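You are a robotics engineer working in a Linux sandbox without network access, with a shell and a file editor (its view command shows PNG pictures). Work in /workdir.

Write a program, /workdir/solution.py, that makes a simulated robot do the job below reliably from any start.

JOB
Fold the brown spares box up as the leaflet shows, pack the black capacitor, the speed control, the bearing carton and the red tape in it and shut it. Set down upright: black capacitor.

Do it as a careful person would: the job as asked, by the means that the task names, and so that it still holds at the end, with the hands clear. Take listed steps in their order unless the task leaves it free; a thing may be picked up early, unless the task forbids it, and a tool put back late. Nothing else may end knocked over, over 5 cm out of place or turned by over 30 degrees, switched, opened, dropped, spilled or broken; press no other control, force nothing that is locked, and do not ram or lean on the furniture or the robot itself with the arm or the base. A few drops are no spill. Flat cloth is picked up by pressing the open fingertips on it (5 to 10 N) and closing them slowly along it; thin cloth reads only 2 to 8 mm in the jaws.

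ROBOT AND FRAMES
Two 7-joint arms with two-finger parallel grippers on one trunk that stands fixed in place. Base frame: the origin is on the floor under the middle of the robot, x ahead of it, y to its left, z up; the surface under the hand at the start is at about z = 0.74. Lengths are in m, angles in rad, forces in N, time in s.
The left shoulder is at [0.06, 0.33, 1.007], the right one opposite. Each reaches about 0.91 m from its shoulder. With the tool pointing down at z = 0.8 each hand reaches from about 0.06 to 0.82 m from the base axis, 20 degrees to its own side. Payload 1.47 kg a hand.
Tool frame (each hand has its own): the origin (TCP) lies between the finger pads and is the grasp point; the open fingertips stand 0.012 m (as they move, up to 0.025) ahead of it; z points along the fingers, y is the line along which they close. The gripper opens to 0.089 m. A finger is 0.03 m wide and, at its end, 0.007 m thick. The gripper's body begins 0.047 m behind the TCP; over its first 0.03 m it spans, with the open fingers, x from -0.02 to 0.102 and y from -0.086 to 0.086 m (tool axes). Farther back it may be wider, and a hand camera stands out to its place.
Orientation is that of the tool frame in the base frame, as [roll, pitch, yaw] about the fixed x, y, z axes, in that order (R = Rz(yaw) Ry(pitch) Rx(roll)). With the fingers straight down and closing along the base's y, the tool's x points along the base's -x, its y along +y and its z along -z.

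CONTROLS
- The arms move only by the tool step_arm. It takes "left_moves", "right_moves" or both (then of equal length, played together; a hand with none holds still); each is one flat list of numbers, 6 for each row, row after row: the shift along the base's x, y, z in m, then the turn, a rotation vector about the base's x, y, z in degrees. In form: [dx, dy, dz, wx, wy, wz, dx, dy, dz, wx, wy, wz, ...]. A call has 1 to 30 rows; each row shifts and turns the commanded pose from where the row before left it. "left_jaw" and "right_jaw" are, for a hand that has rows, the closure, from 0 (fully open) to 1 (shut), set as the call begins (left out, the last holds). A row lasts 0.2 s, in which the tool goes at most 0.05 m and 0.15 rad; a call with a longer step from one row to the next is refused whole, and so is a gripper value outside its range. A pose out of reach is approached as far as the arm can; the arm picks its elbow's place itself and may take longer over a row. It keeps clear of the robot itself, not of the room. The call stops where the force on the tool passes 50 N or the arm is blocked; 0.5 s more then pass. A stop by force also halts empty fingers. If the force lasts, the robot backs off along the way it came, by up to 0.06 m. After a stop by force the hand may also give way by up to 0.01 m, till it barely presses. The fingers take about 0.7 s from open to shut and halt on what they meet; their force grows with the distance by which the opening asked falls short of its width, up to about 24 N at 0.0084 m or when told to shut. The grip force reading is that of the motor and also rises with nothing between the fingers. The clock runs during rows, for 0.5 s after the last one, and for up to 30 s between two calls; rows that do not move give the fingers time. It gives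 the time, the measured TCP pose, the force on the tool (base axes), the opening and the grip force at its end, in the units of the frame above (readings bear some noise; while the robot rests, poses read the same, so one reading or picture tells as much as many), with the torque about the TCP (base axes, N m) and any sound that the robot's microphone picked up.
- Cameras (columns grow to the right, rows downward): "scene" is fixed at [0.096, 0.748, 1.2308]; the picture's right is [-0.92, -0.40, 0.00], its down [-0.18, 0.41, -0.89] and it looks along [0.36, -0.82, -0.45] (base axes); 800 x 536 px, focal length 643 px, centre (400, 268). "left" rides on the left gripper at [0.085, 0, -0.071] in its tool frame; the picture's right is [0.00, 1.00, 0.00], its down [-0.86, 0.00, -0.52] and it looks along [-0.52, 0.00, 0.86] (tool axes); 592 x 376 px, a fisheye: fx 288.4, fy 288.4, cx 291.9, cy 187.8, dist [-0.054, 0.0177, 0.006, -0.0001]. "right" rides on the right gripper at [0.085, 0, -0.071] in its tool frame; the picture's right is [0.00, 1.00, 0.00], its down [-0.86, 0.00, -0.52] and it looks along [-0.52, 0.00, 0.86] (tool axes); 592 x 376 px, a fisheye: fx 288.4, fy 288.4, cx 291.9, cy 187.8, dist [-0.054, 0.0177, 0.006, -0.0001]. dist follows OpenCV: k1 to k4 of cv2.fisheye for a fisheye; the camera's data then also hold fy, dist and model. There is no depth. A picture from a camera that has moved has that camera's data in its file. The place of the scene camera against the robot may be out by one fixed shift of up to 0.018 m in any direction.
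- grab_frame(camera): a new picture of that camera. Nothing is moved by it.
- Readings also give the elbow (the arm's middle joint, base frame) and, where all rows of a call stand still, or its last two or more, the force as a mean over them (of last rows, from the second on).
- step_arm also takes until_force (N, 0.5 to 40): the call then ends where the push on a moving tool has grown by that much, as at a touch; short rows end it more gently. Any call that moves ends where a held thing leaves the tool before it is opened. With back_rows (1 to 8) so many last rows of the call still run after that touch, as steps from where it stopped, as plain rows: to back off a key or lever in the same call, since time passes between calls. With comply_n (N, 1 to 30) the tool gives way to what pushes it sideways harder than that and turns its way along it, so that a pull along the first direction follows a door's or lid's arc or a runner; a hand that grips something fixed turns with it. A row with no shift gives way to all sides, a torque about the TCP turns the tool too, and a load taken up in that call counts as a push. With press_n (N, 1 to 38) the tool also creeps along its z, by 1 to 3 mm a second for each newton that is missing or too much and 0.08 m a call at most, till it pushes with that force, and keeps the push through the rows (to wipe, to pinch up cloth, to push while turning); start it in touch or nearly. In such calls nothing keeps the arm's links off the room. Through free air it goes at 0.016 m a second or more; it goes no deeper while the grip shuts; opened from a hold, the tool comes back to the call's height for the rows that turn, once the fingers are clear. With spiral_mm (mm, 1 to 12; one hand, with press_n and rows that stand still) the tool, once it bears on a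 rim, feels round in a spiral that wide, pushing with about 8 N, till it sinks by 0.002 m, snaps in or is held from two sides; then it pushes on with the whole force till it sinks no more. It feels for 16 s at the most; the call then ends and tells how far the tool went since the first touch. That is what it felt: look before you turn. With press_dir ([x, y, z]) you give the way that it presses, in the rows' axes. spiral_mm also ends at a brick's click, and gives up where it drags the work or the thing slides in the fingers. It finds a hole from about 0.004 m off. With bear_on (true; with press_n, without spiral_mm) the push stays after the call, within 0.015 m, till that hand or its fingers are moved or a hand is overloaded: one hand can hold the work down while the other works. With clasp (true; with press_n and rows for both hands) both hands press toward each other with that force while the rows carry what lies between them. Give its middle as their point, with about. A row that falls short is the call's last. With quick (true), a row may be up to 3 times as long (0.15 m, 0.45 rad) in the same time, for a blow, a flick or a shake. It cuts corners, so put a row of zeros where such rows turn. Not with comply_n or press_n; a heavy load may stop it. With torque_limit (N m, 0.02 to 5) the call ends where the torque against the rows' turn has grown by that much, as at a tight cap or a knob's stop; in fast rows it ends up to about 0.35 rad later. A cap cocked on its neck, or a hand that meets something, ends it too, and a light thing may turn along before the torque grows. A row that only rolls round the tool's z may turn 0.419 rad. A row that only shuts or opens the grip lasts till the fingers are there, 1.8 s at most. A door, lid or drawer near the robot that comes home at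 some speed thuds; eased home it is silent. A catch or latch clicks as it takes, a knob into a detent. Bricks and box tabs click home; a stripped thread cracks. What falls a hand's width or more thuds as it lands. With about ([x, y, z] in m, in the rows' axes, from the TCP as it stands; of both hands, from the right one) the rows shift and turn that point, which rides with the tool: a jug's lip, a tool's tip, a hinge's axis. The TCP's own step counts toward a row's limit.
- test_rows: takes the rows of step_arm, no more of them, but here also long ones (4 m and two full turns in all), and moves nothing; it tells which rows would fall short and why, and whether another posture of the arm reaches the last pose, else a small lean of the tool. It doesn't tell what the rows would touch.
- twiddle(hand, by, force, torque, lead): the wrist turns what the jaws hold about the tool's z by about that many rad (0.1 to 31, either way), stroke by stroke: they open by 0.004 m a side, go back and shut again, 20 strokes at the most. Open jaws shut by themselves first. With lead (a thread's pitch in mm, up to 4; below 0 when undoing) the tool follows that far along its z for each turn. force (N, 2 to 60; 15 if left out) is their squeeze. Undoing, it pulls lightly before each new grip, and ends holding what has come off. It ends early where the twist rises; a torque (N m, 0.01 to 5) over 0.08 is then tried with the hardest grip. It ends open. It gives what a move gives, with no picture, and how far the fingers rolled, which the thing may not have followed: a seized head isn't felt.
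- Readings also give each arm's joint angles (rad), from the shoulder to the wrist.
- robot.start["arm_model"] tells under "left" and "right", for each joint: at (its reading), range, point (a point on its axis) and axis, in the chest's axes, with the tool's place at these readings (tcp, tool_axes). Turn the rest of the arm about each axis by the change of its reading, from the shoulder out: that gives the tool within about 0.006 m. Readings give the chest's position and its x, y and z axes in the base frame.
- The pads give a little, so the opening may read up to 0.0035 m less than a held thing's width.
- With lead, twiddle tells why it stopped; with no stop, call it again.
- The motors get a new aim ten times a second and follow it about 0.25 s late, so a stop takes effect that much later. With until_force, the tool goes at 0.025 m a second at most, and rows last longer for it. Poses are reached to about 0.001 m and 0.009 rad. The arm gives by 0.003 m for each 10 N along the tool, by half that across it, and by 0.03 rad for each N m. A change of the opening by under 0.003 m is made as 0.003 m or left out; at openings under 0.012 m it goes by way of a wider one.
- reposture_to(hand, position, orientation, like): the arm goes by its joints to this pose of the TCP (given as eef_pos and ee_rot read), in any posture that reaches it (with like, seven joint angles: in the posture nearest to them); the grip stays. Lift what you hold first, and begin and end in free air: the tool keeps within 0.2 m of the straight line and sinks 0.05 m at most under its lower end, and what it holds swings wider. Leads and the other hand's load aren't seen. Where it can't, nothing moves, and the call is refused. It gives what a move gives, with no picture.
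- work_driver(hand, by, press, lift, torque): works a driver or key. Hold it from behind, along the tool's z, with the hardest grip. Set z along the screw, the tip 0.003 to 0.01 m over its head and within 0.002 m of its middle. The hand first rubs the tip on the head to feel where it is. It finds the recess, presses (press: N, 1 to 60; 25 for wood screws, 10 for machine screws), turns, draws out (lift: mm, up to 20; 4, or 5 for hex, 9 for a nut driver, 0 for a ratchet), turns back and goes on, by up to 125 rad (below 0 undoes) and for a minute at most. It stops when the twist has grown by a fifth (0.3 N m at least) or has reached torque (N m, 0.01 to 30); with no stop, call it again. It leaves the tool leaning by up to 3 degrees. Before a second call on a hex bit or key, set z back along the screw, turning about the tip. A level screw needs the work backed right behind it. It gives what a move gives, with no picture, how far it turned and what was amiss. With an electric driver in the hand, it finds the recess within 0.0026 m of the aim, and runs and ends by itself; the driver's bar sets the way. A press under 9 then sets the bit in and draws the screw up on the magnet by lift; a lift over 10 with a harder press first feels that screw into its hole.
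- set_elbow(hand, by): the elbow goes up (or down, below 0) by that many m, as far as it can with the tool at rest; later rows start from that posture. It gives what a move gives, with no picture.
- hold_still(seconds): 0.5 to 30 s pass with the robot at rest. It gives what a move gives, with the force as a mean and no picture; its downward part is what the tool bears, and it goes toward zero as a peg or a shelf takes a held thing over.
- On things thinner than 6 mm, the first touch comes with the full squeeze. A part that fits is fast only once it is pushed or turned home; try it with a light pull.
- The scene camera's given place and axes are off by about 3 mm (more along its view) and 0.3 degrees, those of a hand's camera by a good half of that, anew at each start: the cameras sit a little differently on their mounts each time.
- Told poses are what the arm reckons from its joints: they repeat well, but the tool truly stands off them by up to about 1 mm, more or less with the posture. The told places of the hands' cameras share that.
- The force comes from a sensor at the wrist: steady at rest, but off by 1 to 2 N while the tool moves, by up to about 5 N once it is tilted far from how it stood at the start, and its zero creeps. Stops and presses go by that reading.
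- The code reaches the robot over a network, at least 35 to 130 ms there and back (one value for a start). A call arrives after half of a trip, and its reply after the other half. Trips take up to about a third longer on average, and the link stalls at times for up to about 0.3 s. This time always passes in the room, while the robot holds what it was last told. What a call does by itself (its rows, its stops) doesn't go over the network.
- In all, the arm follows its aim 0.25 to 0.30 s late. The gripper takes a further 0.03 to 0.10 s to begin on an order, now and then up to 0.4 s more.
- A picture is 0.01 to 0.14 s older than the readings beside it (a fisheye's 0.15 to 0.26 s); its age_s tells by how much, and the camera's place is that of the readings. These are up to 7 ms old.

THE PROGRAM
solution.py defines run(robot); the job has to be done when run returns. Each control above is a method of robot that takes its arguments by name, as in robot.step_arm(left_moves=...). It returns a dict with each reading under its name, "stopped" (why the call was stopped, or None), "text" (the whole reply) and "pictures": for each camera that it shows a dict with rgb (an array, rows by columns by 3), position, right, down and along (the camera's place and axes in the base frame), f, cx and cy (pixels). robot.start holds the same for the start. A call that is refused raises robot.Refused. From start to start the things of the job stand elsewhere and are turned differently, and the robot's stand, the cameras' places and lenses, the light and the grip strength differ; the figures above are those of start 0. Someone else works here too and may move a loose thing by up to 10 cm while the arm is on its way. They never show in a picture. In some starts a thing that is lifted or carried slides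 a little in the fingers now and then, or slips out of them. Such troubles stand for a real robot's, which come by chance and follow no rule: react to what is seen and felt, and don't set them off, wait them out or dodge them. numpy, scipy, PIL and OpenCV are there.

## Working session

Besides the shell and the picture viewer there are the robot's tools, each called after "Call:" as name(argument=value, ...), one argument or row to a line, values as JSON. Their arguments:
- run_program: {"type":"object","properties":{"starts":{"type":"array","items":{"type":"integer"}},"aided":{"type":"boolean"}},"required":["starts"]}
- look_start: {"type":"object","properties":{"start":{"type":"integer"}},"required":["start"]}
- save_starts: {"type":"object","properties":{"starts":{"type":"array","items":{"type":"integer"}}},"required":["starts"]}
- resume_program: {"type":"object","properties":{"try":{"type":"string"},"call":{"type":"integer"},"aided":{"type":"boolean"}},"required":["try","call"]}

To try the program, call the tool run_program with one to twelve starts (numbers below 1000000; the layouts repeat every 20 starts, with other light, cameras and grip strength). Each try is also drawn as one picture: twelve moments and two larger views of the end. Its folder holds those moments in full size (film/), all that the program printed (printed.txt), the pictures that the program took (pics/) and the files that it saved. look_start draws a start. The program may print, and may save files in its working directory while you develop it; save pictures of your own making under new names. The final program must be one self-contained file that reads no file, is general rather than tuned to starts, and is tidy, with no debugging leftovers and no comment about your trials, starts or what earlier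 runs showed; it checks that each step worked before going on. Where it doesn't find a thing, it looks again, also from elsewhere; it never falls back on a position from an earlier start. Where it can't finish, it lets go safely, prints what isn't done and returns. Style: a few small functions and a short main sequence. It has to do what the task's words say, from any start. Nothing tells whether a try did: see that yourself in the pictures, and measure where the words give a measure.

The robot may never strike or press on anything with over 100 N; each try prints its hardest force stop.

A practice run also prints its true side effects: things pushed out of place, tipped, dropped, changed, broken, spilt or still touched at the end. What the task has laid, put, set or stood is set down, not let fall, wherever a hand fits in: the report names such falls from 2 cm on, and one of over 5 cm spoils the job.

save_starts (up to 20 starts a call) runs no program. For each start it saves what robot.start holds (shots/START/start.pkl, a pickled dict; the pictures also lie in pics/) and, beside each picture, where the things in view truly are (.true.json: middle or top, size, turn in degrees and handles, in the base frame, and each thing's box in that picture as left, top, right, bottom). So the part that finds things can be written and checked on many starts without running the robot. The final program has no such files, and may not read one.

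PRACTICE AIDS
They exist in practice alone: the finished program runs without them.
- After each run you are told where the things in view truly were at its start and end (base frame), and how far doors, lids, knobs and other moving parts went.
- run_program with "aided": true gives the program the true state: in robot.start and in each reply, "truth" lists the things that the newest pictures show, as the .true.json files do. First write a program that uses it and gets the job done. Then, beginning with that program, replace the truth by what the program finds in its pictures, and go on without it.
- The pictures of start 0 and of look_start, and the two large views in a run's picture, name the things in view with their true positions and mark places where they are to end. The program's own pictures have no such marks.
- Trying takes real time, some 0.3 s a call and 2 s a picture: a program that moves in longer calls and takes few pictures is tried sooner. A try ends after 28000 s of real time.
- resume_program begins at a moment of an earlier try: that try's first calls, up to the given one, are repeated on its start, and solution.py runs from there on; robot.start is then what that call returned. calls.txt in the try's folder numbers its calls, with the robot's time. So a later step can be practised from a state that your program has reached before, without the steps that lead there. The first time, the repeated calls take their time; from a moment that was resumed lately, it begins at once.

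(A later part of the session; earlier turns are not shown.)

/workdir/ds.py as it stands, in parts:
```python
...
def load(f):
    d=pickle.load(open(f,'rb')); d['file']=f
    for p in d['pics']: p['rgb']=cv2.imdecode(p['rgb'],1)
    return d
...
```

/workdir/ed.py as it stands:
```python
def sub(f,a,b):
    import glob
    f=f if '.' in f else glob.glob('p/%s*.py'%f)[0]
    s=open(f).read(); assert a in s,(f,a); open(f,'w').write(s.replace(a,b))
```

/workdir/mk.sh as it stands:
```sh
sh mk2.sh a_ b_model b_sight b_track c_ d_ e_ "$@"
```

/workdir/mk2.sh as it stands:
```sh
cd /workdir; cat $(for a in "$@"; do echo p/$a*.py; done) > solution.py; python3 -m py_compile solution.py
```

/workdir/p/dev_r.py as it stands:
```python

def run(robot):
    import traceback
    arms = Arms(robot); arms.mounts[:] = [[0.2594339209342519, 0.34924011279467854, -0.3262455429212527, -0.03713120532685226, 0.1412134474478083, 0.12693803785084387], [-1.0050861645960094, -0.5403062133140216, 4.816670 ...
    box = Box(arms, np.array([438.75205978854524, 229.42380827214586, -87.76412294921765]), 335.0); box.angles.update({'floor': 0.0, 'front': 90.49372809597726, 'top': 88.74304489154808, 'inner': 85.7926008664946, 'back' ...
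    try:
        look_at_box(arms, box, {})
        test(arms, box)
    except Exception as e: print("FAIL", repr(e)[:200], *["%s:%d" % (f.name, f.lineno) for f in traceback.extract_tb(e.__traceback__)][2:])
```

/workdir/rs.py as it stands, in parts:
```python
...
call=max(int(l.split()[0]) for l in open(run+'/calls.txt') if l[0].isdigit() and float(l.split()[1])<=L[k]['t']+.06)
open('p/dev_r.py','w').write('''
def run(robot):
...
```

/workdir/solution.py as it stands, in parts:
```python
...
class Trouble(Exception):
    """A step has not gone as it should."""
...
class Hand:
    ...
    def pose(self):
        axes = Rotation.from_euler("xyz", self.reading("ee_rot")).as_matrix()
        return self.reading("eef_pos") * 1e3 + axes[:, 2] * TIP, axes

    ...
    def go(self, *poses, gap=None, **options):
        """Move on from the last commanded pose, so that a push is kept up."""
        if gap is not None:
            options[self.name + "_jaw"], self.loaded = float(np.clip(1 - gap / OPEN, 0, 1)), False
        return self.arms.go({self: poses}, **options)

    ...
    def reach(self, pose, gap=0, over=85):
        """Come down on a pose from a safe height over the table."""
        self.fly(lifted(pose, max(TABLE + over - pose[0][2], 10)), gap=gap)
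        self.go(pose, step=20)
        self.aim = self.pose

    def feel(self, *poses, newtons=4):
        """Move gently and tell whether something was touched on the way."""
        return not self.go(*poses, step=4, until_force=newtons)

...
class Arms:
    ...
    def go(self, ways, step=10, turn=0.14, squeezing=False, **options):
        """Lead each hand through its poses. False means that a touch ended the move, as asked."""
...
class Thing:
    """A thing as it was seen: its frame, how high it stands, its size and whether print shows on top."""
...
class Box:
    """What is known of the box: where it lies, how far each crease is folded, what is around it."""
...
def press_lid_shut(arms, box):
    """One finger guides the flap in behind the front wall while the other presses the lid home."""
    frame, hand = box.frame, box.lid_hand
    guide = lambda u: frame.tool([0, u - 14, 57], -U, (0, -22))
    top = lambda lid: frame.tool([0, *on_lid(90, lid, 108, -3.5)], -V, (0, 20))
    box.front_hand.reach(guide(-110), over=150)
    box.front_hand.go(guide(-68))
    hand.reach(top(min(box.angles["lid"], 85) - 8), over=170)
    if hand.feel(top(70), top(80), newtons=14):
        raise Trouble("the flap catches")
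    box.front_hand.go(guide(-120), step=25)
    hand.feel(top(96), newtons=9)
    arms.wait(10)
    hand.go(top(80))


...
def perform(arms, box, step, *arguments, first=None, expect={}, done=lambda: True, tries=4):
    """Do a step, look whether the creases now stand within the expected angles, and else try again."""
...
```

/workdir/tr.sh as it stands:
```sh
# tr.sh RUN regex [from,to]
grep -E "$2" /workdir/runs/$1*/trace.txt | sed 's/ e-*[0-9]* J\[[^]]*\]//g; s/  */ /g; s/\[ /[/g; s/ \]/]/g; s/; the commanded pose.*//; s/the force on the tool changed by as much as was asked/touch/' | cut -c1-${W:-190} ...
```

```bash
cd /workdir && sed -n '476,481p' runs/076_start3906/calls.txt | tr '\n' ';'; python3 - <<'EOF'
from ed import sub
sub('c_', '''    box.front_hand.go(guide(-68))
    hand.reach(top(min(box.angles["lid"], 85) - 8), over=170)
    if hand.feel(top(70), top(80), newtons=14):
        raise Trouble("the flap catches")
''', '''    hand.reach(top(min(box.angles["back"] + box.angles["lid"] - 100, 75)), over=170)
    for u in (-66, -61, -56, -51):
        box.front_hand.go(guide(u))
        hand.feel(top(70), top(80), newtons=10)
        if hand.pose[0][2] < top(78)[0][2]:
            break
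    else:
        raise Trouble("the flap catches")
''')
import pickle
m,A,edge,board=pickle.load(open('/tmp/st.pkl','rb'))
open('p/dev_r.py','w').write('''
def run(robot):
    arms = Arms(robot); arms.mounts[:] = %r
    box = Box(arms, np.array([540.9, 164.3, -75.9]), %r); box.angles.update(%r); box.board = Thing("board", %r, (170, 200, 12))
    perform(arms, box, press_lid_shut, first=lower_lid, expect={"back": (78, 102), "lid": (80, 104)},
            done=lambda: box.angles["back"] + box.angles["lid"] > 177)
'''%(m.tolist(),float(edge),A,list(map(float,board))))
EOF
sh mk.sh dev_truth dev_r
```

```text
476 917.8 s hold_still;477 917.9 s grab_frame;478 918.0 s grab_frame;479 918.0 s grab_frame;480 926.0 s step_arm;481 927.6 s step_arm;
```

Call:
resume_program(
  try="076_start3906",
  call=479,
  aided=true,
)

```text
start 3906: the program ran to its end; ended at 957 s after 19 calls; force stops 0; side effects: none; picture: runs/077_start3906/film.png
truly, at the start (base frame, m): brown spares box middle [0.601, 0.2, 0.741], turned -156.0 degrees; black capacitor middle [0.569, -0.375, 0.768], turned -13.0 degrees; brown spares box inside top [0.601, 0.199, 0.743], turned -156.0 degrees; speed control middle [0.682, -0.301, 0.77], turned -24.0 degrees; bearing carton middle [0.602, -0.275, 0.764], turned -10.0 degrees; red tape middle [0.65, -0.398, 0.761], turned -18.0 degrees; brown spares box right side middle [0.491, 0.151, 0.741], turned to 0.0 degrees (shut 90.0, open 0.0); brown spares box right back ear middle [0.534, 0.055, 0.741], turned to 0.0 degrees (shut 90.0, open 0.0); brown spares box right front ear middle [0.447, 0.249, 0.741], turned to -0.0 degrees (shut 90.0, open 0.0); brown spares box back wall middle [0.644, 0.104, 0.741], turned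 to -0.0 degrees (shut 90.0, open 0.0); brown spares box right lid wing middle [0.586, -0.036, 0.741], turned to 0.0 degrees (shut 90.0, open 0.0); brown spares box front wall middle [0.557, 0.297, 0.741], turned to -0.0 degrees (shut 90.0, open 0.0); brown spares box wall top middle [0.546, 0.322, 0.741], turned to -0.0 degrees (shut 90.0, open 0.0); brown spares box lid middle [0.685, 0.012, 0.741], turned to 0.0 degrees (shut 90.0, open 0.0); brown spares box inner wall middle [0.535, 0.346, 0.741], turned to 0.0 degrees (shut 90.0, open 0.0); spares board middle [0.626, -0.336, 0.746], turned -18.0 degrees
truly, at the end (base frame, m): brown spares box middle [0.544, 0.158, 0.741], turned -166.0 degrees; brown spares box inside top [0.544, 0.157, 0.743], turned -166.0 degrees; brown spares box wall top middle [0.524, 0.234, 0.79], turned to 85.3 degrees (shut 90.0, open 0.0); brown spares box front wall middle [0.524, 0.238, 0.766], turned to 89.4 degrees (shut 90.0, open 0.0); brown spares box inner wall middle [0.525, 0.231, 0.766], turned to 93.8 degrees (shut 90.0, open 0.0); brown spares box lid flap middle [0.527, 0.226, 0.763], turned to 94.3 degrees (shut 90.0, open 0.0); brown spares box back wall middle [0.564, 0.079, 0.766], turned to 90.6 degrees (shut 90.0, open 0.0); brown spares box lid middle [0.545, 0.154, 0.786], turned to 91.9 degrees (shut 90.0, open 0.0); brown spares box left back ear middle [0.63, 0.102, 0.766], turned to 94.4 degrees (shut 90.0, open 0.0); brown spares box left lid wing middle [0.634, 0.179, 0.768], turned to 87.8 degrees (shut 90.0, open 0.0); brown spares box left side middle [0.637, 0.182, 0.766], turned to 89.6 degrees (shut 90.0, open 0.0); brown spares box right lid wing middle [0.454, 0.133, 0.768], turned to 87.8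 degrees (shut 90.0, open 0.0); brown spares box right side middle [0.45, 0.135, 0.766], turned to 89.6 degrees (shut 90.0, open 0.0); spares board middle [0.626, -0.336, 0.746], turned -18.0 degrees
truly, parts that move: brown spares box right side turns from 90 (shut) to 0 (open) degrees: 0 at the start, 0 to 137.7 on the way, 89.6 at the end; brown spares box right back ear turns from 90 (shut) to 0 (open) degrees: 0 at the start, -6.5 to 172 on the way, 93.1 at the end; brown spares box right front ear turns from 90 (shut) to 0 (open) degrees: -0 at the start, -6.5 to 172 on the way, 89.6 at the end; brown spares box back wall turns from 90 (shut) to 0 (open) degrees: -0 at the start, -0.2 to 90.6 on the way, 90.6 at the end; brown spares box right lid wing turns from 90 (shut) to 0 (open) degrees: 0 at the start, 0 to 99.2 on the way, 87.8 at the end; brown spares box front wall turns from 90 (shut) to 0 (open) degrees: -0 at the start, -0 to 90.5 on the way, 89.4 at the end; brown spares box wall top turns from 90 (shut) to 0 (open) degrees: -0 at the start, -0 to 97.2 on the way, 85.3 at the end; brown spares box lid turns from 90 (shut) to 0 (open) degrees: 0 at the start, -1.4 to 91.9 on the way, 91.9 at the end
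```

```bash
cd /workdir && W=170 sh tr.sh 077_start3906 press_lid; cat runs/077_start3906/looks.txt; grep -h "k_wings" runs/070_*/looks.txt runs/062_*/looks.txt | cut -d' ' -f4,6,7 | tr '\n' ';'
```

```text
923 press_lid_shut:1156 l [511.3 283.6 149.6] F[-0.4 -1.2 -0.4] g0.0 FL94 FW89 IW94 LFE90 LID66 LS89 LW87 RFE90 RW87 WT85 box543,156,1,-166,0 capa495,177,19,104,0 cart579
924 press_lid_shut:1156 l [510.9 285. 57.3] F[-0.3 -1.2 -0.9] g0.0 
926 press_lid_shut:1157 r [540.8 164.8 170.8] F[-0.1 0.4 1.] g0.0 
927 press_lid_shut:1157 r [542. 161.4 120.1] F[0.1 0.3 0.3] g0.0 BW85
929 press_lid_shut:1159 l [521.9 242.1 56.9] F[-0.2 -1.4 -1.3] g0.0 
932 press_lid_shut:1160 r [535.4 186. 80.3] F[0.3 -0.1 2.1] g0.0 stopped in row 15 (right hand): touch
933 press_lid_shut:1159 l [522.9 237. 56.8] F[0.1 -0.1 -0.9] g0.0 FL106
936 press_lid_shut:1160 r [536.1 187.5 73.6] F[-0.1 -1.4 3.] g0.0 FL107 LID78
937 press_lid_shut:1165 l [508.2 294.4 57.] F[-0.2 -1.3 -0.9] g0.0 FL97
939 press_lid_shut:1166 r [534.5 188.9 47.1] F[-0.3 -0.1 2.8] g0.0 stopped in row 8 (right hand): touch
951 press_lid_shut:1168 r [534.7 187.5 71.] F[0. 0.3 -0.2] g0.0 
956 id_shut 542,163,-76 e-2,5,-0.2 s768 ba86/91 li96/92
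e-0,3,0.3 ba81/86 li70/65;e-1,2,-0.1 ba83/84 li68/66;e0,-1,0.1 ba85/86 li70/68;e-1,2,0.1 ba82/85 li70/66;e-1,1,-0.1 ba83/86 li68/66;e0,1,-0.2 ba83/84 li68/67;e-1,1,-0.4 ba83/85 li67/64;e-1,1,0.2 ba83/85 li66/64;e-1,-2,0.0 ba87/84 li66/68;e-1,2,0.1 ba83/85 li69/67;e1,-2,-0.1 ba88/84 li64/67;e-1,1,0.3 ba83/85 li64/63;e0,1,0.1 ba84/85 li68/66;e-0,4,-0.1 ba79/85 li74/68;e-1,-0,0.1 ba85/86 li69/67;
```

```bash
cd /workdir && cat mk.sh && sh mk.sh && cp solution.py final_v5.py && wc solution.py && grep -n -i -E "truth|debug|open\(|imwrite|pickle|\.save|start [0-9]" solution.py | head; diff final_v4.py final_v5.py
```

```text
sh mk2.sh a_ b_model b_sight b_track c_ d_ e_ "$@"
 1327  8125 64943 solution.py
1157,1159c1157,1163
<     box.front_hand.go(guide(-68))
<     hand.reach(top(min(box.angles["lid"], 85) - 8), over=170)
<     if hand.feel(top(70), top(80), newtons=14):
---
>     hand.reach(top(min(box.angles["back"] + box.angles["lid"] - 100, 75)), over=170)
>     for u in (-66, -61, -56, -51):
>         box.front_hand.go(guide(u))
>         hand.feel(top(70), top(80), newtons=10)
>         if hand.pose[0][2] < top(78)[0][2]:
>             break
>     else:
```

```bash
cd /workdir && sed -n 1,520p solution.py
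```

```text
"""Fold the spares box, pack it and shut it.

Lengths are in mm and angles in degrees. A pose is a pair: the point where the shut fingertips
meet and the tool's axes, both in the base frame.
"""
import re
from contextlib import suppress
from functools import cached_property

import cv2
import numpy as np
from scipy.ndimage import binary_closing, binary_opening
from scipy.spatial import KDTree
from scipy.spatial.transform import Rotation

X, Y, Z = np.eye(3)
V, U = np.eye(2)
TABLE = 740.0
TIP = 24.7
OPEN = 88.8
SHOULDERS = {"left": (60, 330), "right": (60, -330)}
WRIST_ROOM = 215


class Trouble(Exception):
    """A step has not gone as it should."""


# ---------------------------------------------------------------- geometry

def unit(vector):
    return np.asarray(vector, float) / np.linalg.norm(vector, axis=-1, keepdims=True)


def polar(angle):
    return np.array([np.cos(np.radians(angle)), np.sin(np.radians(angle))])


def heading(vector):
    return np.degrees(np.arctan2(vector[1], vector[0]))


def wrap(angle, period=360):
    return (angle + period / 2) % period - period / 2


def rot(axis, angle):
    return Rotation.from_rotvec(unit(axis) * angle, degrees=True).as_matrix()


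def lifted(pose, height):
    return pose[0] + height * Z, pose[1]


class Frame:
    """Level axes on the table: u along the given heading, v across it, z up."""

    def __init__(self, x, y, yaw, mirrored=False):
        self.origin, self.yaw = np.array([x, y, TABLE]), yaw
        u = np.r_[polar(yaw), 0]
        self.axes = np.c_[np.cross(u, Z) * (-1 if mirrored else 1), u, Z]

    def at(self, point):
        return self.origin + np.asarray(point, float) @ self.axes.T

    def of(self, point):
        return (point - self.origin) @ self.axes

    def tool(self, point, camera, lean=(0, 0), gap=0, face=(0, 0)):
        """The fingertips at a point, the hand's camera to one side, the wrist leaning toward v and u.

        With face, the point is meant for the spot that lies so far from the fingertips' middle.
        """
        z = -self.axes @ unit([*np.tan(np.radians(lean)), 1])
        x = self.axes[:, :2] @ camera
        x = unit(x - Z * (x @ z) / z[2])
        y = np.cross(z, x)
        aside = np.linalg.norm(face) * np.sign(y @ self.axes[:, :2] @ face)
        drawn_back = np.interp(gap, [0, 22, 45, 67, 78, 89], [0, -0.7, 0.9, 5, 8.1, 12])
        return self.at(point) - y * aside + z * drawn_back, np.c_[x, y, z]

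    def swung(self, pose, pivot, outward, angle):
        """A pose that rides on a panel, which folds up about a crease through the pivot."""
        turn, pivot = rot(np.cross(self.axes[:, :2] @ outward, Z), angle), self.at(pivot)
        return pivot + turn @ (pose[0] - pivot), turn @ pose[1]


# ---------------------------------------------------------------- moving

class Hand:
    def __init__(self, arms, name):
        self.arms, self.name, self.shoulder = arms, name, np.array(SHOULDERS[name])
        self.aim, self.loaded = self.pose, False

    def reading(self, what):
        return np.array(self.arms.reply[f"{self.name}_{what}"])

    @property
    def pose(self):
        axes = Rotation.from_euler("xyz", self.reading("ee_rot")).as_matrix()
        return self.reading("eef_pos") * 1e3 + axes[:, 2] * TIP, axes

    @property
    def force(self):
        return self.reading("contact_force")

    @property
    def opening(self):
        return self.reading("opening") * 1e3

    def unfold(self, pose):
        """A pose as six numbers between which the wrist can turn without meeting its end stops."""
        point, axes = pose
        lean = np.cross(-Z, axes[:, 2])
        lean *= np.arccos(np.clip(-axes[2, 2], -1, 1)) / (np.linalg.norm(lean) + 1e-12)
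        outward = heading(point[:2] - self.shoulder)
        roll = outward + wrap(heading(Rotation.from_rotvec(-lean).apply(axes[:, 0])) - outward)
        return np.r_[point, lean[:2], np.radians(roll)]

    def go(self, *poses, gap=None, **options):
        """Move on from the last commanded pose, so that a push is kept up."""
        if gap is not None:
            options[self.name + "_jaw"], self.loaded = float(np.clip(1 - gap / OPEN, 0, 1)), False
        return self.arms.go({self: poses}, **options)

    def fly(self, *poses, gap=None):
        """Move quickly through free air."""
        self.go(*poses, gap=gap, step=45)
        self.aim = self.pose

    def reach(self, pose, gap=0, over=85):
        """Come down on a pose from a safe height over the table."""
        self.fly(lifted(pose, max(TABLE + over - pose[0][2], 10)), gap=gap)
        self.go(pose, step=20)
        self.aim = self.pose

    def feel(self, *poses, newtons=4):
        """Move gently and tell whether something was touched on the way."""
        return not self.go(*poses, step=4, until_force=newtons)

    def jaws(self, gap):
        self.go(self.aim, gap=gap)

    def pinch(self, thinnest, thickest, what):
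        self.jaws(0)
        if not thinnest <= self.opening <= thickest:
            raise Trouble(f"no hold on the {what}")
        self.loaded = True

    def shut_empty(self, low):
        """Shut the fingers. If something is caught between them, take it back down to the low pose and free it."""
        high = self.aim
        if self.opening > 1:
            self.jaws(0)
        if self.opening > 1:
            self.feel(low, newtons=5)
            self.jaws(self.opening + 25)
            self.go(high, squeezing=True)
            self.jaws(0)
        if self.opening > 1:
            raise Trouble(f"something is caught in the {self.name} hand")

    def straighten(self, pose):
        """Take the arm's plain posture, elbow up, if it has drifted from that."""
        point, axes = pose
        swing = -np.sign(self.shoulder[1]) * np.radians(heading(point[:2] - self.shoulder))
        plain = np.array([swing, 0.2, 0, 2, 0, 1, swing])
        if np.abs(self.reading("joint angles") - plain)[[0, 2, 4, 6]].max() > 0.3:
            with suppress(self.arms.robot.Refused):
                self.arms.reply = self.arms.robot.reposture_to(
                    hand=self.name, position=((point - TIP * axes[:, 2]) / 1e3).tolist(),
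                    orientation=Rotation.from_matrix(axes).as_euler("xyz").tolist(), like=plain.tolist())
        self.aim = self.pose

    def view(self, x, y, roll=0):
        """The pose, to this hand's side of (x, y), from which its camera looks down on that place."""
        y = min(y - 190, 40) if self.name == "right" else y + 150
        return Frame(np.clip(x, 470, 560), y, roll - 90).tool([0, 0, 240], -V, (8, 0))

    def hold_down(self, pose, newtons):
        """Press the fingertips straight down on the card, making up for the arm's give."""
        self.reach(lifted(pose, 8))
        point, axes = pose
        zero = self.force
        give = 0.25 * unit(np.r_[self.shoulder - point[:2], 0]) - 0.55 * Z
        self.go(pose, (point + newtons * give, axes), step=4)
        for _ in range(3):
            push = self.force - zero
            if abs(push[2] - newtons) < 0.2 * newtons and np.hypot(*push[:2]) < 0.15 * newtons:
                break
            self.go((self.aim[0] + (newtons - push[2]) * give + 0.5 * np.r_[push[:2], 0], axes), step=4)


class Arms:
    def __init__(self, robot):
        self.robot, self.reply = robot, robot.hold_still(seconds=0.5)
        self.left, self.right = Hand(self, "left"), Hand(self, "right")
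        self.working, self.mounts, self.clicks = self.right, np.zeros((3, 6)), 0

    def wait(self, seconds):
        self.reply = self.robot.hold_still(seconds=seconds)

    @staticmethod
    def between(start, goal, step, turn=0.14):
        """Poses for each hand, a row apart, that lead from start to goal."""
        ends = {hand: (hand.unfold(start[hand]), hand.unfold(goal[hand])) for hand in goal}
        count = 1
        for a, b in ends.values():
            way, angle = np.linalg.norm((b - a)[:3]), np.linalg.norm((b - a)[3:5]) + abs(b[5] - a[5])
            count = max(count, int(np.ceil(max(way / step, (way + TIP * angle) / 48, angle / turn))))
        for share in np.arange(1, count + 1) / count:
            mixed = {hand: a + share * (b - a) for hand, (a, b) in ends.items()}
            yield {hand: (m[:3], Rotation.from_rotvec([*m[3:5], 0]).as_matrix() @ rot(Z, np.degrees(m[5])) @ rot(X, 180))
                   for hand, m in mixed.items()}

    def play(self, rows, options):
        moves = {}
        for hand in rows[0]:
            poses = [hand.aim] + [row[hand] for row in rows]
            moves[hand.name + "_moves"] = np.ravel([
                np.r_[(p1 - p0 - TIP * (r1 - r0)[:, 2]) / 1e3, Rotation.from_matrix(r1 @ r0.T).as_rotvec(degrees=True)]
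                for (p0, r0), (p1, r1) in zip(poses, poses[1:])]).tolist()
        self.reply = self.robot.step_arm(**moves, **options)
        self.clicks += self.reply["text"].count("click")
        for hand in rows[0]:
            hand.aim = hand.pose if "out of reach" in self.reply["text"] else rows[-1][hand]
        if self.reply["stopped"]:
            self.left.aim, self.right.aim = self.left.pose, self.right.pose

    def go(self, ways, step=10, turn=0.14, squeezing=False, **options):
        """Lead each hand through its poses. False means that a touch ended the move, as asked."""
        self.working = next(iter(ways))
        holding = {hand: hand.aim for hand in (self.left, self.right) if hand not in ways}
        rows = [{hand: hand.aim for hand in ways}]
        for goal in zip(*ways.values()):
            rows += self.between(rows[-1], dict(zip(ways, goal)), step, turn)
        rows = rows[1:]
        while rows:
            self.play(rows[:30], options)
            stopped = self.reply["stopped"]
            yielded = re.search(r"row (\d+) .*held thing left", self.reply["text"])
            short = re.search(r"out of reach.*?row (\d+)", self.reply["text"])
            if yielded and squeezing:
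                rows = [row | holding for row in rows[int(yielded[1]) - 1:]]
            elif stopped and "until_force" in options and not yielded:
                return False
            elif stopped:
                raise Trouble(stopped)
            elif short and any(np.linalg.norm(hand.pose[0] - pose[0]) > 12 for hand, pose in rows[int(short[1]) - 1].items()):
                raise Trouble("a pose is out of reach")
            else:
                rows = rows[int(short[1]) if short else 30:]
            if rows and (yielded or short):
                rows[:1] = self.between({hand: hand.aim for hand in rows[0]}, rows[0], 45)
        return True

    def let_go(self):
        """Set down what is held, free the fingers and draw them back, the hand that worked last first."""
        for hand in sorted((self.left, self.right), key=lambda hand: hand is not self.working):
            hand.aim = hand.pose
            with suppress(Trouble):
                if hand.loaded and hand.opening > 12:
                    hand.feel(lifted(hand.aim, TABLE - hand.aim[0][2]), newtons=3)
            with suppress(Trouble):
                if hand.aim[0][2] < TABLE + 225:
                    hand.jaws(hand.opening + 25 * (hand.opening > 1))
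                    hand.go((hand.aim[0] - 60 * hand.aim[1][:, 2], hand.aim[1]), squeezing=True)

    def withdraw(self, hands, x, y, roll=0):
        """Lift the hands clear, shut them and take them to where their cameras look down on (x, y)."""
        low = {hand: hand.aim for hand in hands}
        self.go({hand: [lifted(hand.aim, max(TABLE + 130 - hand.aim[0][2], 0))] for hand in hands}, step=45, squeezing=True)
        for hand in hands:
            hand.shut_empty(low[hand])
        self.go({hand: [hand.view(x, y, roll)] for hand in hands}, step=45)
        for hand in hands * (roll == 0):
            hand.straighten(hand.aim)


# ---------------------------------------------------------------- the box and the spares

CARD = 2.6
BALANCE, DRAG = 60, 180  # the flat blank's centre of friction and how far its friction spreads
BACK_CREASE = (0, 81.6, CARD / 2)
SIDES = {"near": 1, "far": -1}
ENDS = {"front": -1, "back": 1}

# Each thing's colour, and its length, width and height as it stands and as it may come to lie.
LOOKS = {
    "board": ("blue", [(170, 200, 12)]),
    "red tape": ("red", [(54, 54, 19)]),
    "bearing carton": ("orange", [(40, 40, 25), (40, 25, 40)]),
    "speed control": ("white", [(45, 45, 24), (45, 34, 45)]),
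    "black capacitor": ("black", [(47, 20, 30), (47, 30, 20), (30, 20, 47)]),
}
# Each spare's place (v, u) in the box.
SPARES = {"speed control": (-42, 34), "red tape": (42, 32), "bearing carton": (-42, -26), "black capacitor": (42, -29)}


class Thing:
    """A thing as it was seen: its frame, how high it stands, its size and whether print shows on top."""

    def __init__(self, name, values, size, lettered=False):
        self.name, self.frame, self.foot, self.size, self.lettered = name, Frame(*values[:3]), values[3], size, lettered
        self.corners = self.frame.at([(v * size[1] / 2, u * size[0] / 2, 0) for v in (-1, 1) for u in (-1, 1)])

    @property
    def standing(self):
        return self.size == LOOKS[self.name][1][0]

    def width(self, yaw):
        """How wide it is across this heading."""
        return self.size[int(abs(wrap(yaw - self.frame.yaw, 180)) < 45)]

    def distance(self, points):
        """How far points keep from it, seen from above."""
        return np.linalg.norm(np.maximum(np.abs(self.frame.of(points)[..., 1::-1]) - np.divide(self.size[:2], 2), 0), axis=-1)


def cut_blank():
    """Each panel's parent, a point on its crease, its direction from there and its outline.

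    All are given as (v, u) on the flat blank, with v toward the robot and u toward the lid.
    """
    def strip(parent, u0, half0, u1, half1):
        return parent, (0, u0), np.sign(u1) * U, [(-half0, u0), (-half1, u1), (half1, u1), (half0, u0)]

    panels = {
        "floor": strip(None, -81.3, 96.5, 81.6, 96.5),
        "front": strip("floor", -81.3, 97, -129.6, 97),
        "top": strip("front", -129.6, 95, -136.1, 95),
        "inner": strip("top", -136.1, 93, -182, 90.5),
        "back": strip("floor", 81.6, 97, 129.6, 97),
        "lid": strip("back", 129.6, 91.8, 282.6, 91.8),
        "flap": strip("lid", 282.6, 86, 323, 75),
    }
    ear = [(99, 78.2), (99, 136), (131.5, 136), (141.5, 116), (141.5, 78.2)]
    wing = [(91.8, 137.6), (100, 138.6), (107, 143.6), (116, 153.6), (125, 166.6), (131.5, 180.6), (131.5, 260.6), (91.8, 276.6)]
    for side, s in SIDES.items():
        panels[side] = "floor", (96.5 * s, 0), s * V, np.multiply([(96.5, -78.2), (143.5, -78.2), (143.5, 78.2), (96.5, 78.2)], (s, 1))
        panels[side + " wing"] = "lid", (91.8 * s, 0), s * V, np.multiply(wing, (s, 1))
        for end, e in ENDS.items():
            panels[f"{side} {end} ear"] = side, (0, 78.2 * e), e * U, np.multiply(ear, (s, e))
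    return panels


PANELS = cut_blank()


def on_lid(back, lid, along, inward):
    """(u, z) of a point so far along the lid from its crease and so far off its plane."""
    return np.array(BACK_CREASE[1:]) + 48 * polar(back) + along * polar(back + lid) + inward * polar(back + lid + 90)


class Box:
    """What is known of the box: where it lies, how far each crease is folded, what is around it."""

    def __init__(self, arms, place, edge):
        self.place, self.edge, self.board = place, edge, None
        self.angles = dict.fromkeys(PANELS, 0.0)
        self.set_down, self.pictures = set(), []
        self.lid_side = 1 if polar(place[2])[1] < 0 else -1
        self.front_hand, self.lid_hand = (arms.left, arms.right)[::self.lid_side]

    @property
    def frame(self):
        return Frame(*self.place, mirrored=self.lid_side < 0)

    @property
    def rightward(self):
        """The box's frame with u to the robot's right, on whichever side the lid is."""
        return Frame(*self.place + (0, 0, 90 - 90 * self.lid_side))

    @property
    def overhang(self):
        """How far the flat near side stands out over the table's edge."""
        return self.edge - self.rightward.at([143.5, 25, 0])[0]

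    @property
    def wanted_overhang(self):
        return np.clip((self.edge - 170) / 3, 20, 35)

    @property
    def work_place(self):
        """Wholly on the table and clear of the board, but not so far in that a hand meets the leaflet."""
        x = max(self.edge + 102, np.clip(self.edge + 172, 427 - 9 * self.lid_side, 450))
        y = np.interp(x, [418, 450, 550], [270, 230, 170])
        return x, max(self.board.corners[:, 1].max() + 322 + 22 * self.lid_side, y), -90 * self.lid_side

    @property
    def middle_place(self):
        return self.work_place[0] + 8, max(self.board.corners[:, 1].max() + 195, 155), 14 - 90 * self.lid_side

    def is_at(self, place):
        return np.abs(self.place - place).max() < 15

    @property
    def walls(self):
        """What stands up from the open box: the tray's walls, the back ears, the wings and the flap."""
        strips = [(0, -77, 10, 196), (0, 278, 12, 170)]
        strips += [(s * v, *rest) for s in (-1, 1) for v, *rest in ((97, 0, 160, 4), (68, 78, 4, 58), (118, 215, 110, 16))]
        return [Thing("wall", [*self.frame.at([v, u, 0])[:2], self.place[2], 0], (length, width, 48)) for v, u, length, width in strips]

    @property
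    def clear(self):
        """The height at which a spare passes over the walls, and over the flap if that lies in the way."""
        return max(on_lid(self.angles["back"], self.angles["lid"], 153, 42)[1] * (self.lid_side > 0), 50) + 18

    def ground(self, points):
        """How high a thing at these points would stand: on the board, the tray's floor, the open lid or the table."""
        v, u, _ = np.moveaxis(self.frame.of(points), -1, 0)
        on_card = (np.abs(v) < 97) & (u > -81) & (u < 280)
        card = CARD + np.maximum(u - BACK_CREASE[1], 0) * polar(self.angles["back"])[1]
        return np.where(on_card, card, 12.0 * (self.board.distance(points) == 0) if self.board else 0.0)

    @property
    def ease(self):
        """The lean toward the robot that the front hand needs to reach the front wall."""
        return np.clip((np.linalg.norm(self.frame.at([0, -40, 0])[:2] - self.front_hand.shoulder) - 690) / 3.2, 0, 24)


# ---------------------------------------------------------------- fitting outlines to pictures

def sharpness(shades, angle):
    """By how much the shades change faster right across a line at this angle than farther around it."""
    along, across = (np.mgrid[-4:5, -4:5].T @ polar(angle + turn) for turn in (0, 90))
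    line = np.maximum(1 - np.abs(across), 0) * np.exp(-along ** 2 / 14)
    slopes = cv2.filter2D(cv2.filter2D(shades, -1, line), -1, across[3:6, 3:6])
    sharp, soft = (np.sqrt(np.einsum("ijk->ij", cv2.GaussianBlur(slopes, None, width) ** 2)) for width in (0.6, 2.4))
    return sharp - soft


class Picture:
    """A camera's picture. The mount is the camera's shift and turn from where it is said to be."""

    def __init__(self, data, mount, gap):
        self.data, self.mount, self.rgb, self.in_hand = data, mount, data["rgb"].astype(np.float32), "dist" in data
        self.focus, self.centre = np.array([data["f"], data.get("fy", data["f"])]), np.array([data["cx"], data["cy"]]) - 0.5
        self.offsets = np.dstack(np.indices(self.rgb.shape[:2])[::-1]) - self.centre
        aside, below = np.abs(self.offsets[..., 0]), self.offsets[..., 1]
        fingers = below > np.interp(np.abs(aside - 1.3 * gap), [22, 42, 70, 130, 200], [15, 50, 90, 120, 140])
        self.clear = (~fingers & (np.hypot(aside, below) < 300)) | (not self.in_hand)

    @cached_property
    def edges(self):
        """How clearly, from 0 to 1, a sharp edge runs through each pixel in each of eight directions."""
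        shades = np.dstack([np.log(self.rgb + 20), np.float32(0.2) * self.colours["blue"]])
        edges = np.array([sharpness(shades, 22.5 * k) for k in range(8)])
        return np.maximum(edges, 0) ** 2 / (edges ** 2 + (7 * np.median(np.abs(edges[:, self.clear]))) ** 2)

    @cached_property
    def near_edges(self):
        return self.spread(3)

    def spread(self, pixels):
        return np.array([cv2.dilate(edges, np.ones((pixels | 1, pixels | 1))) for edges in self.edges])

    @cached_property
    def colours(self):
        """A mask for each colour. The table's wood tells the tint and the brightness of the light."""
        red, green, blue = np.log(cv2.blur(self.rgb, (3, 3)) + 8).transpose(2, 0, 1)
        warmth, rosiness, light = red - blue, red + blue - 2 * green, np.maximum(red, blue)
        wood = self.clear & (warmth > 0.36) & (warmth < 0.8) & (rosiness < 0.2)
        warmth, rosiness, light = (part - np.median(part[wood]) for part in (warmth, rosiness, light))
        grey = (np.abs(warmth + 0.43) < 0.14) & (rosiness < 0.25)
        glare = ((rosiness > 0.09) & (light > 0.15)) | (red > 5.5)
        masks = {"brown": (np.abs(warmth) < 0.24) & (rosiness < 0.25), "red": rosiness > 0.4, "blue": (warmth < -0.55) & (light < -0.2),
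                 "orange": (warmth > 0.27 - 0.6 * glare) & (rosiness < 0.4) & (light > -0.9),
                 "white": grey & (light > -0.4), "black": (grey & (light < 0)) | (light < -1.5)}
        return {colour: binary_closing(binary_opening(mask), iterations=3) & self.clear for colour, mask in masks.items()}

    @property
    def camera(self):
        axes = np.c_[self.data["right"], self.data["down"], self.data["along"]]
        return (np.multiply(self.data["position"], 1e3) + axes @ self.mount[:3],
                axes @ cv2.Rodrigues(np.radians(self.mount[3:]))[0])

    def bend(self, angle):
        if self.in_hand:
            return angle * np.polyval([*self.data["dist"][::-1], 1], angle * angle)
        return np.tan(np.minimum(angle, 1.5))

    def project(self, points):
        eye, axes = self.camera
        local = (points - eye) @ axes
        radius = np.hypot(local[..., :1], local[..., 1:2]) + 1e-9
        return self.centre + self.focus * local[..., :2] * self.bend(np.arctan2(radius, local[..., 2:])) / radius

    def trace(self, points, tangents, weights):
        """The pixels of points on an outline, its direction there, and their weights if they are in view."""
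        pixels = self.project(points)
        runs = self.project(points + tangents) - pixels
        return pixels, np.arctan2(runs[..., 1], runs[..., 0]), weights * self.read(self.clear[None], pixels, 0)

    @staticmethod
    def read(maps, pixels, directions):
        count, rows, columns = maps.shape
        column, row = np.moveaxis(np.rint(pixels).astype(int), -1, 0)
        inside = (column > 2) & (column < columns - 3) & (row > 2) & (row < rows - 3)
        return maps[np.rint(directions * count / np.pi).astype(int) % count, row * inside, column * inside] * inside


class Fit:
    """Fits a shape to pictures.

    The shape turns its values (x, y, heading, ...) and a camera's place into points along its
    edges, their tangents and their weights, which are zero where they are hidden.
    """

    def __init__(self, shape, pictures):
        self.shape, self.pictures = shape, pictures

    def traces(self, values):
        return [picture.trace(*self.shape(values, picture.camera[0])) for picture in self.pictures]

    def tally(self, values):
        """How much of the outline is seen, and how much should be. Lines that fall together count once."""
        total = np.zeros(2)
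        for picture, trace in zip(self.pictures, self.traces(values)):
            pixels, directions, weights = (part[trace[2] > 0] for part in trace)
```

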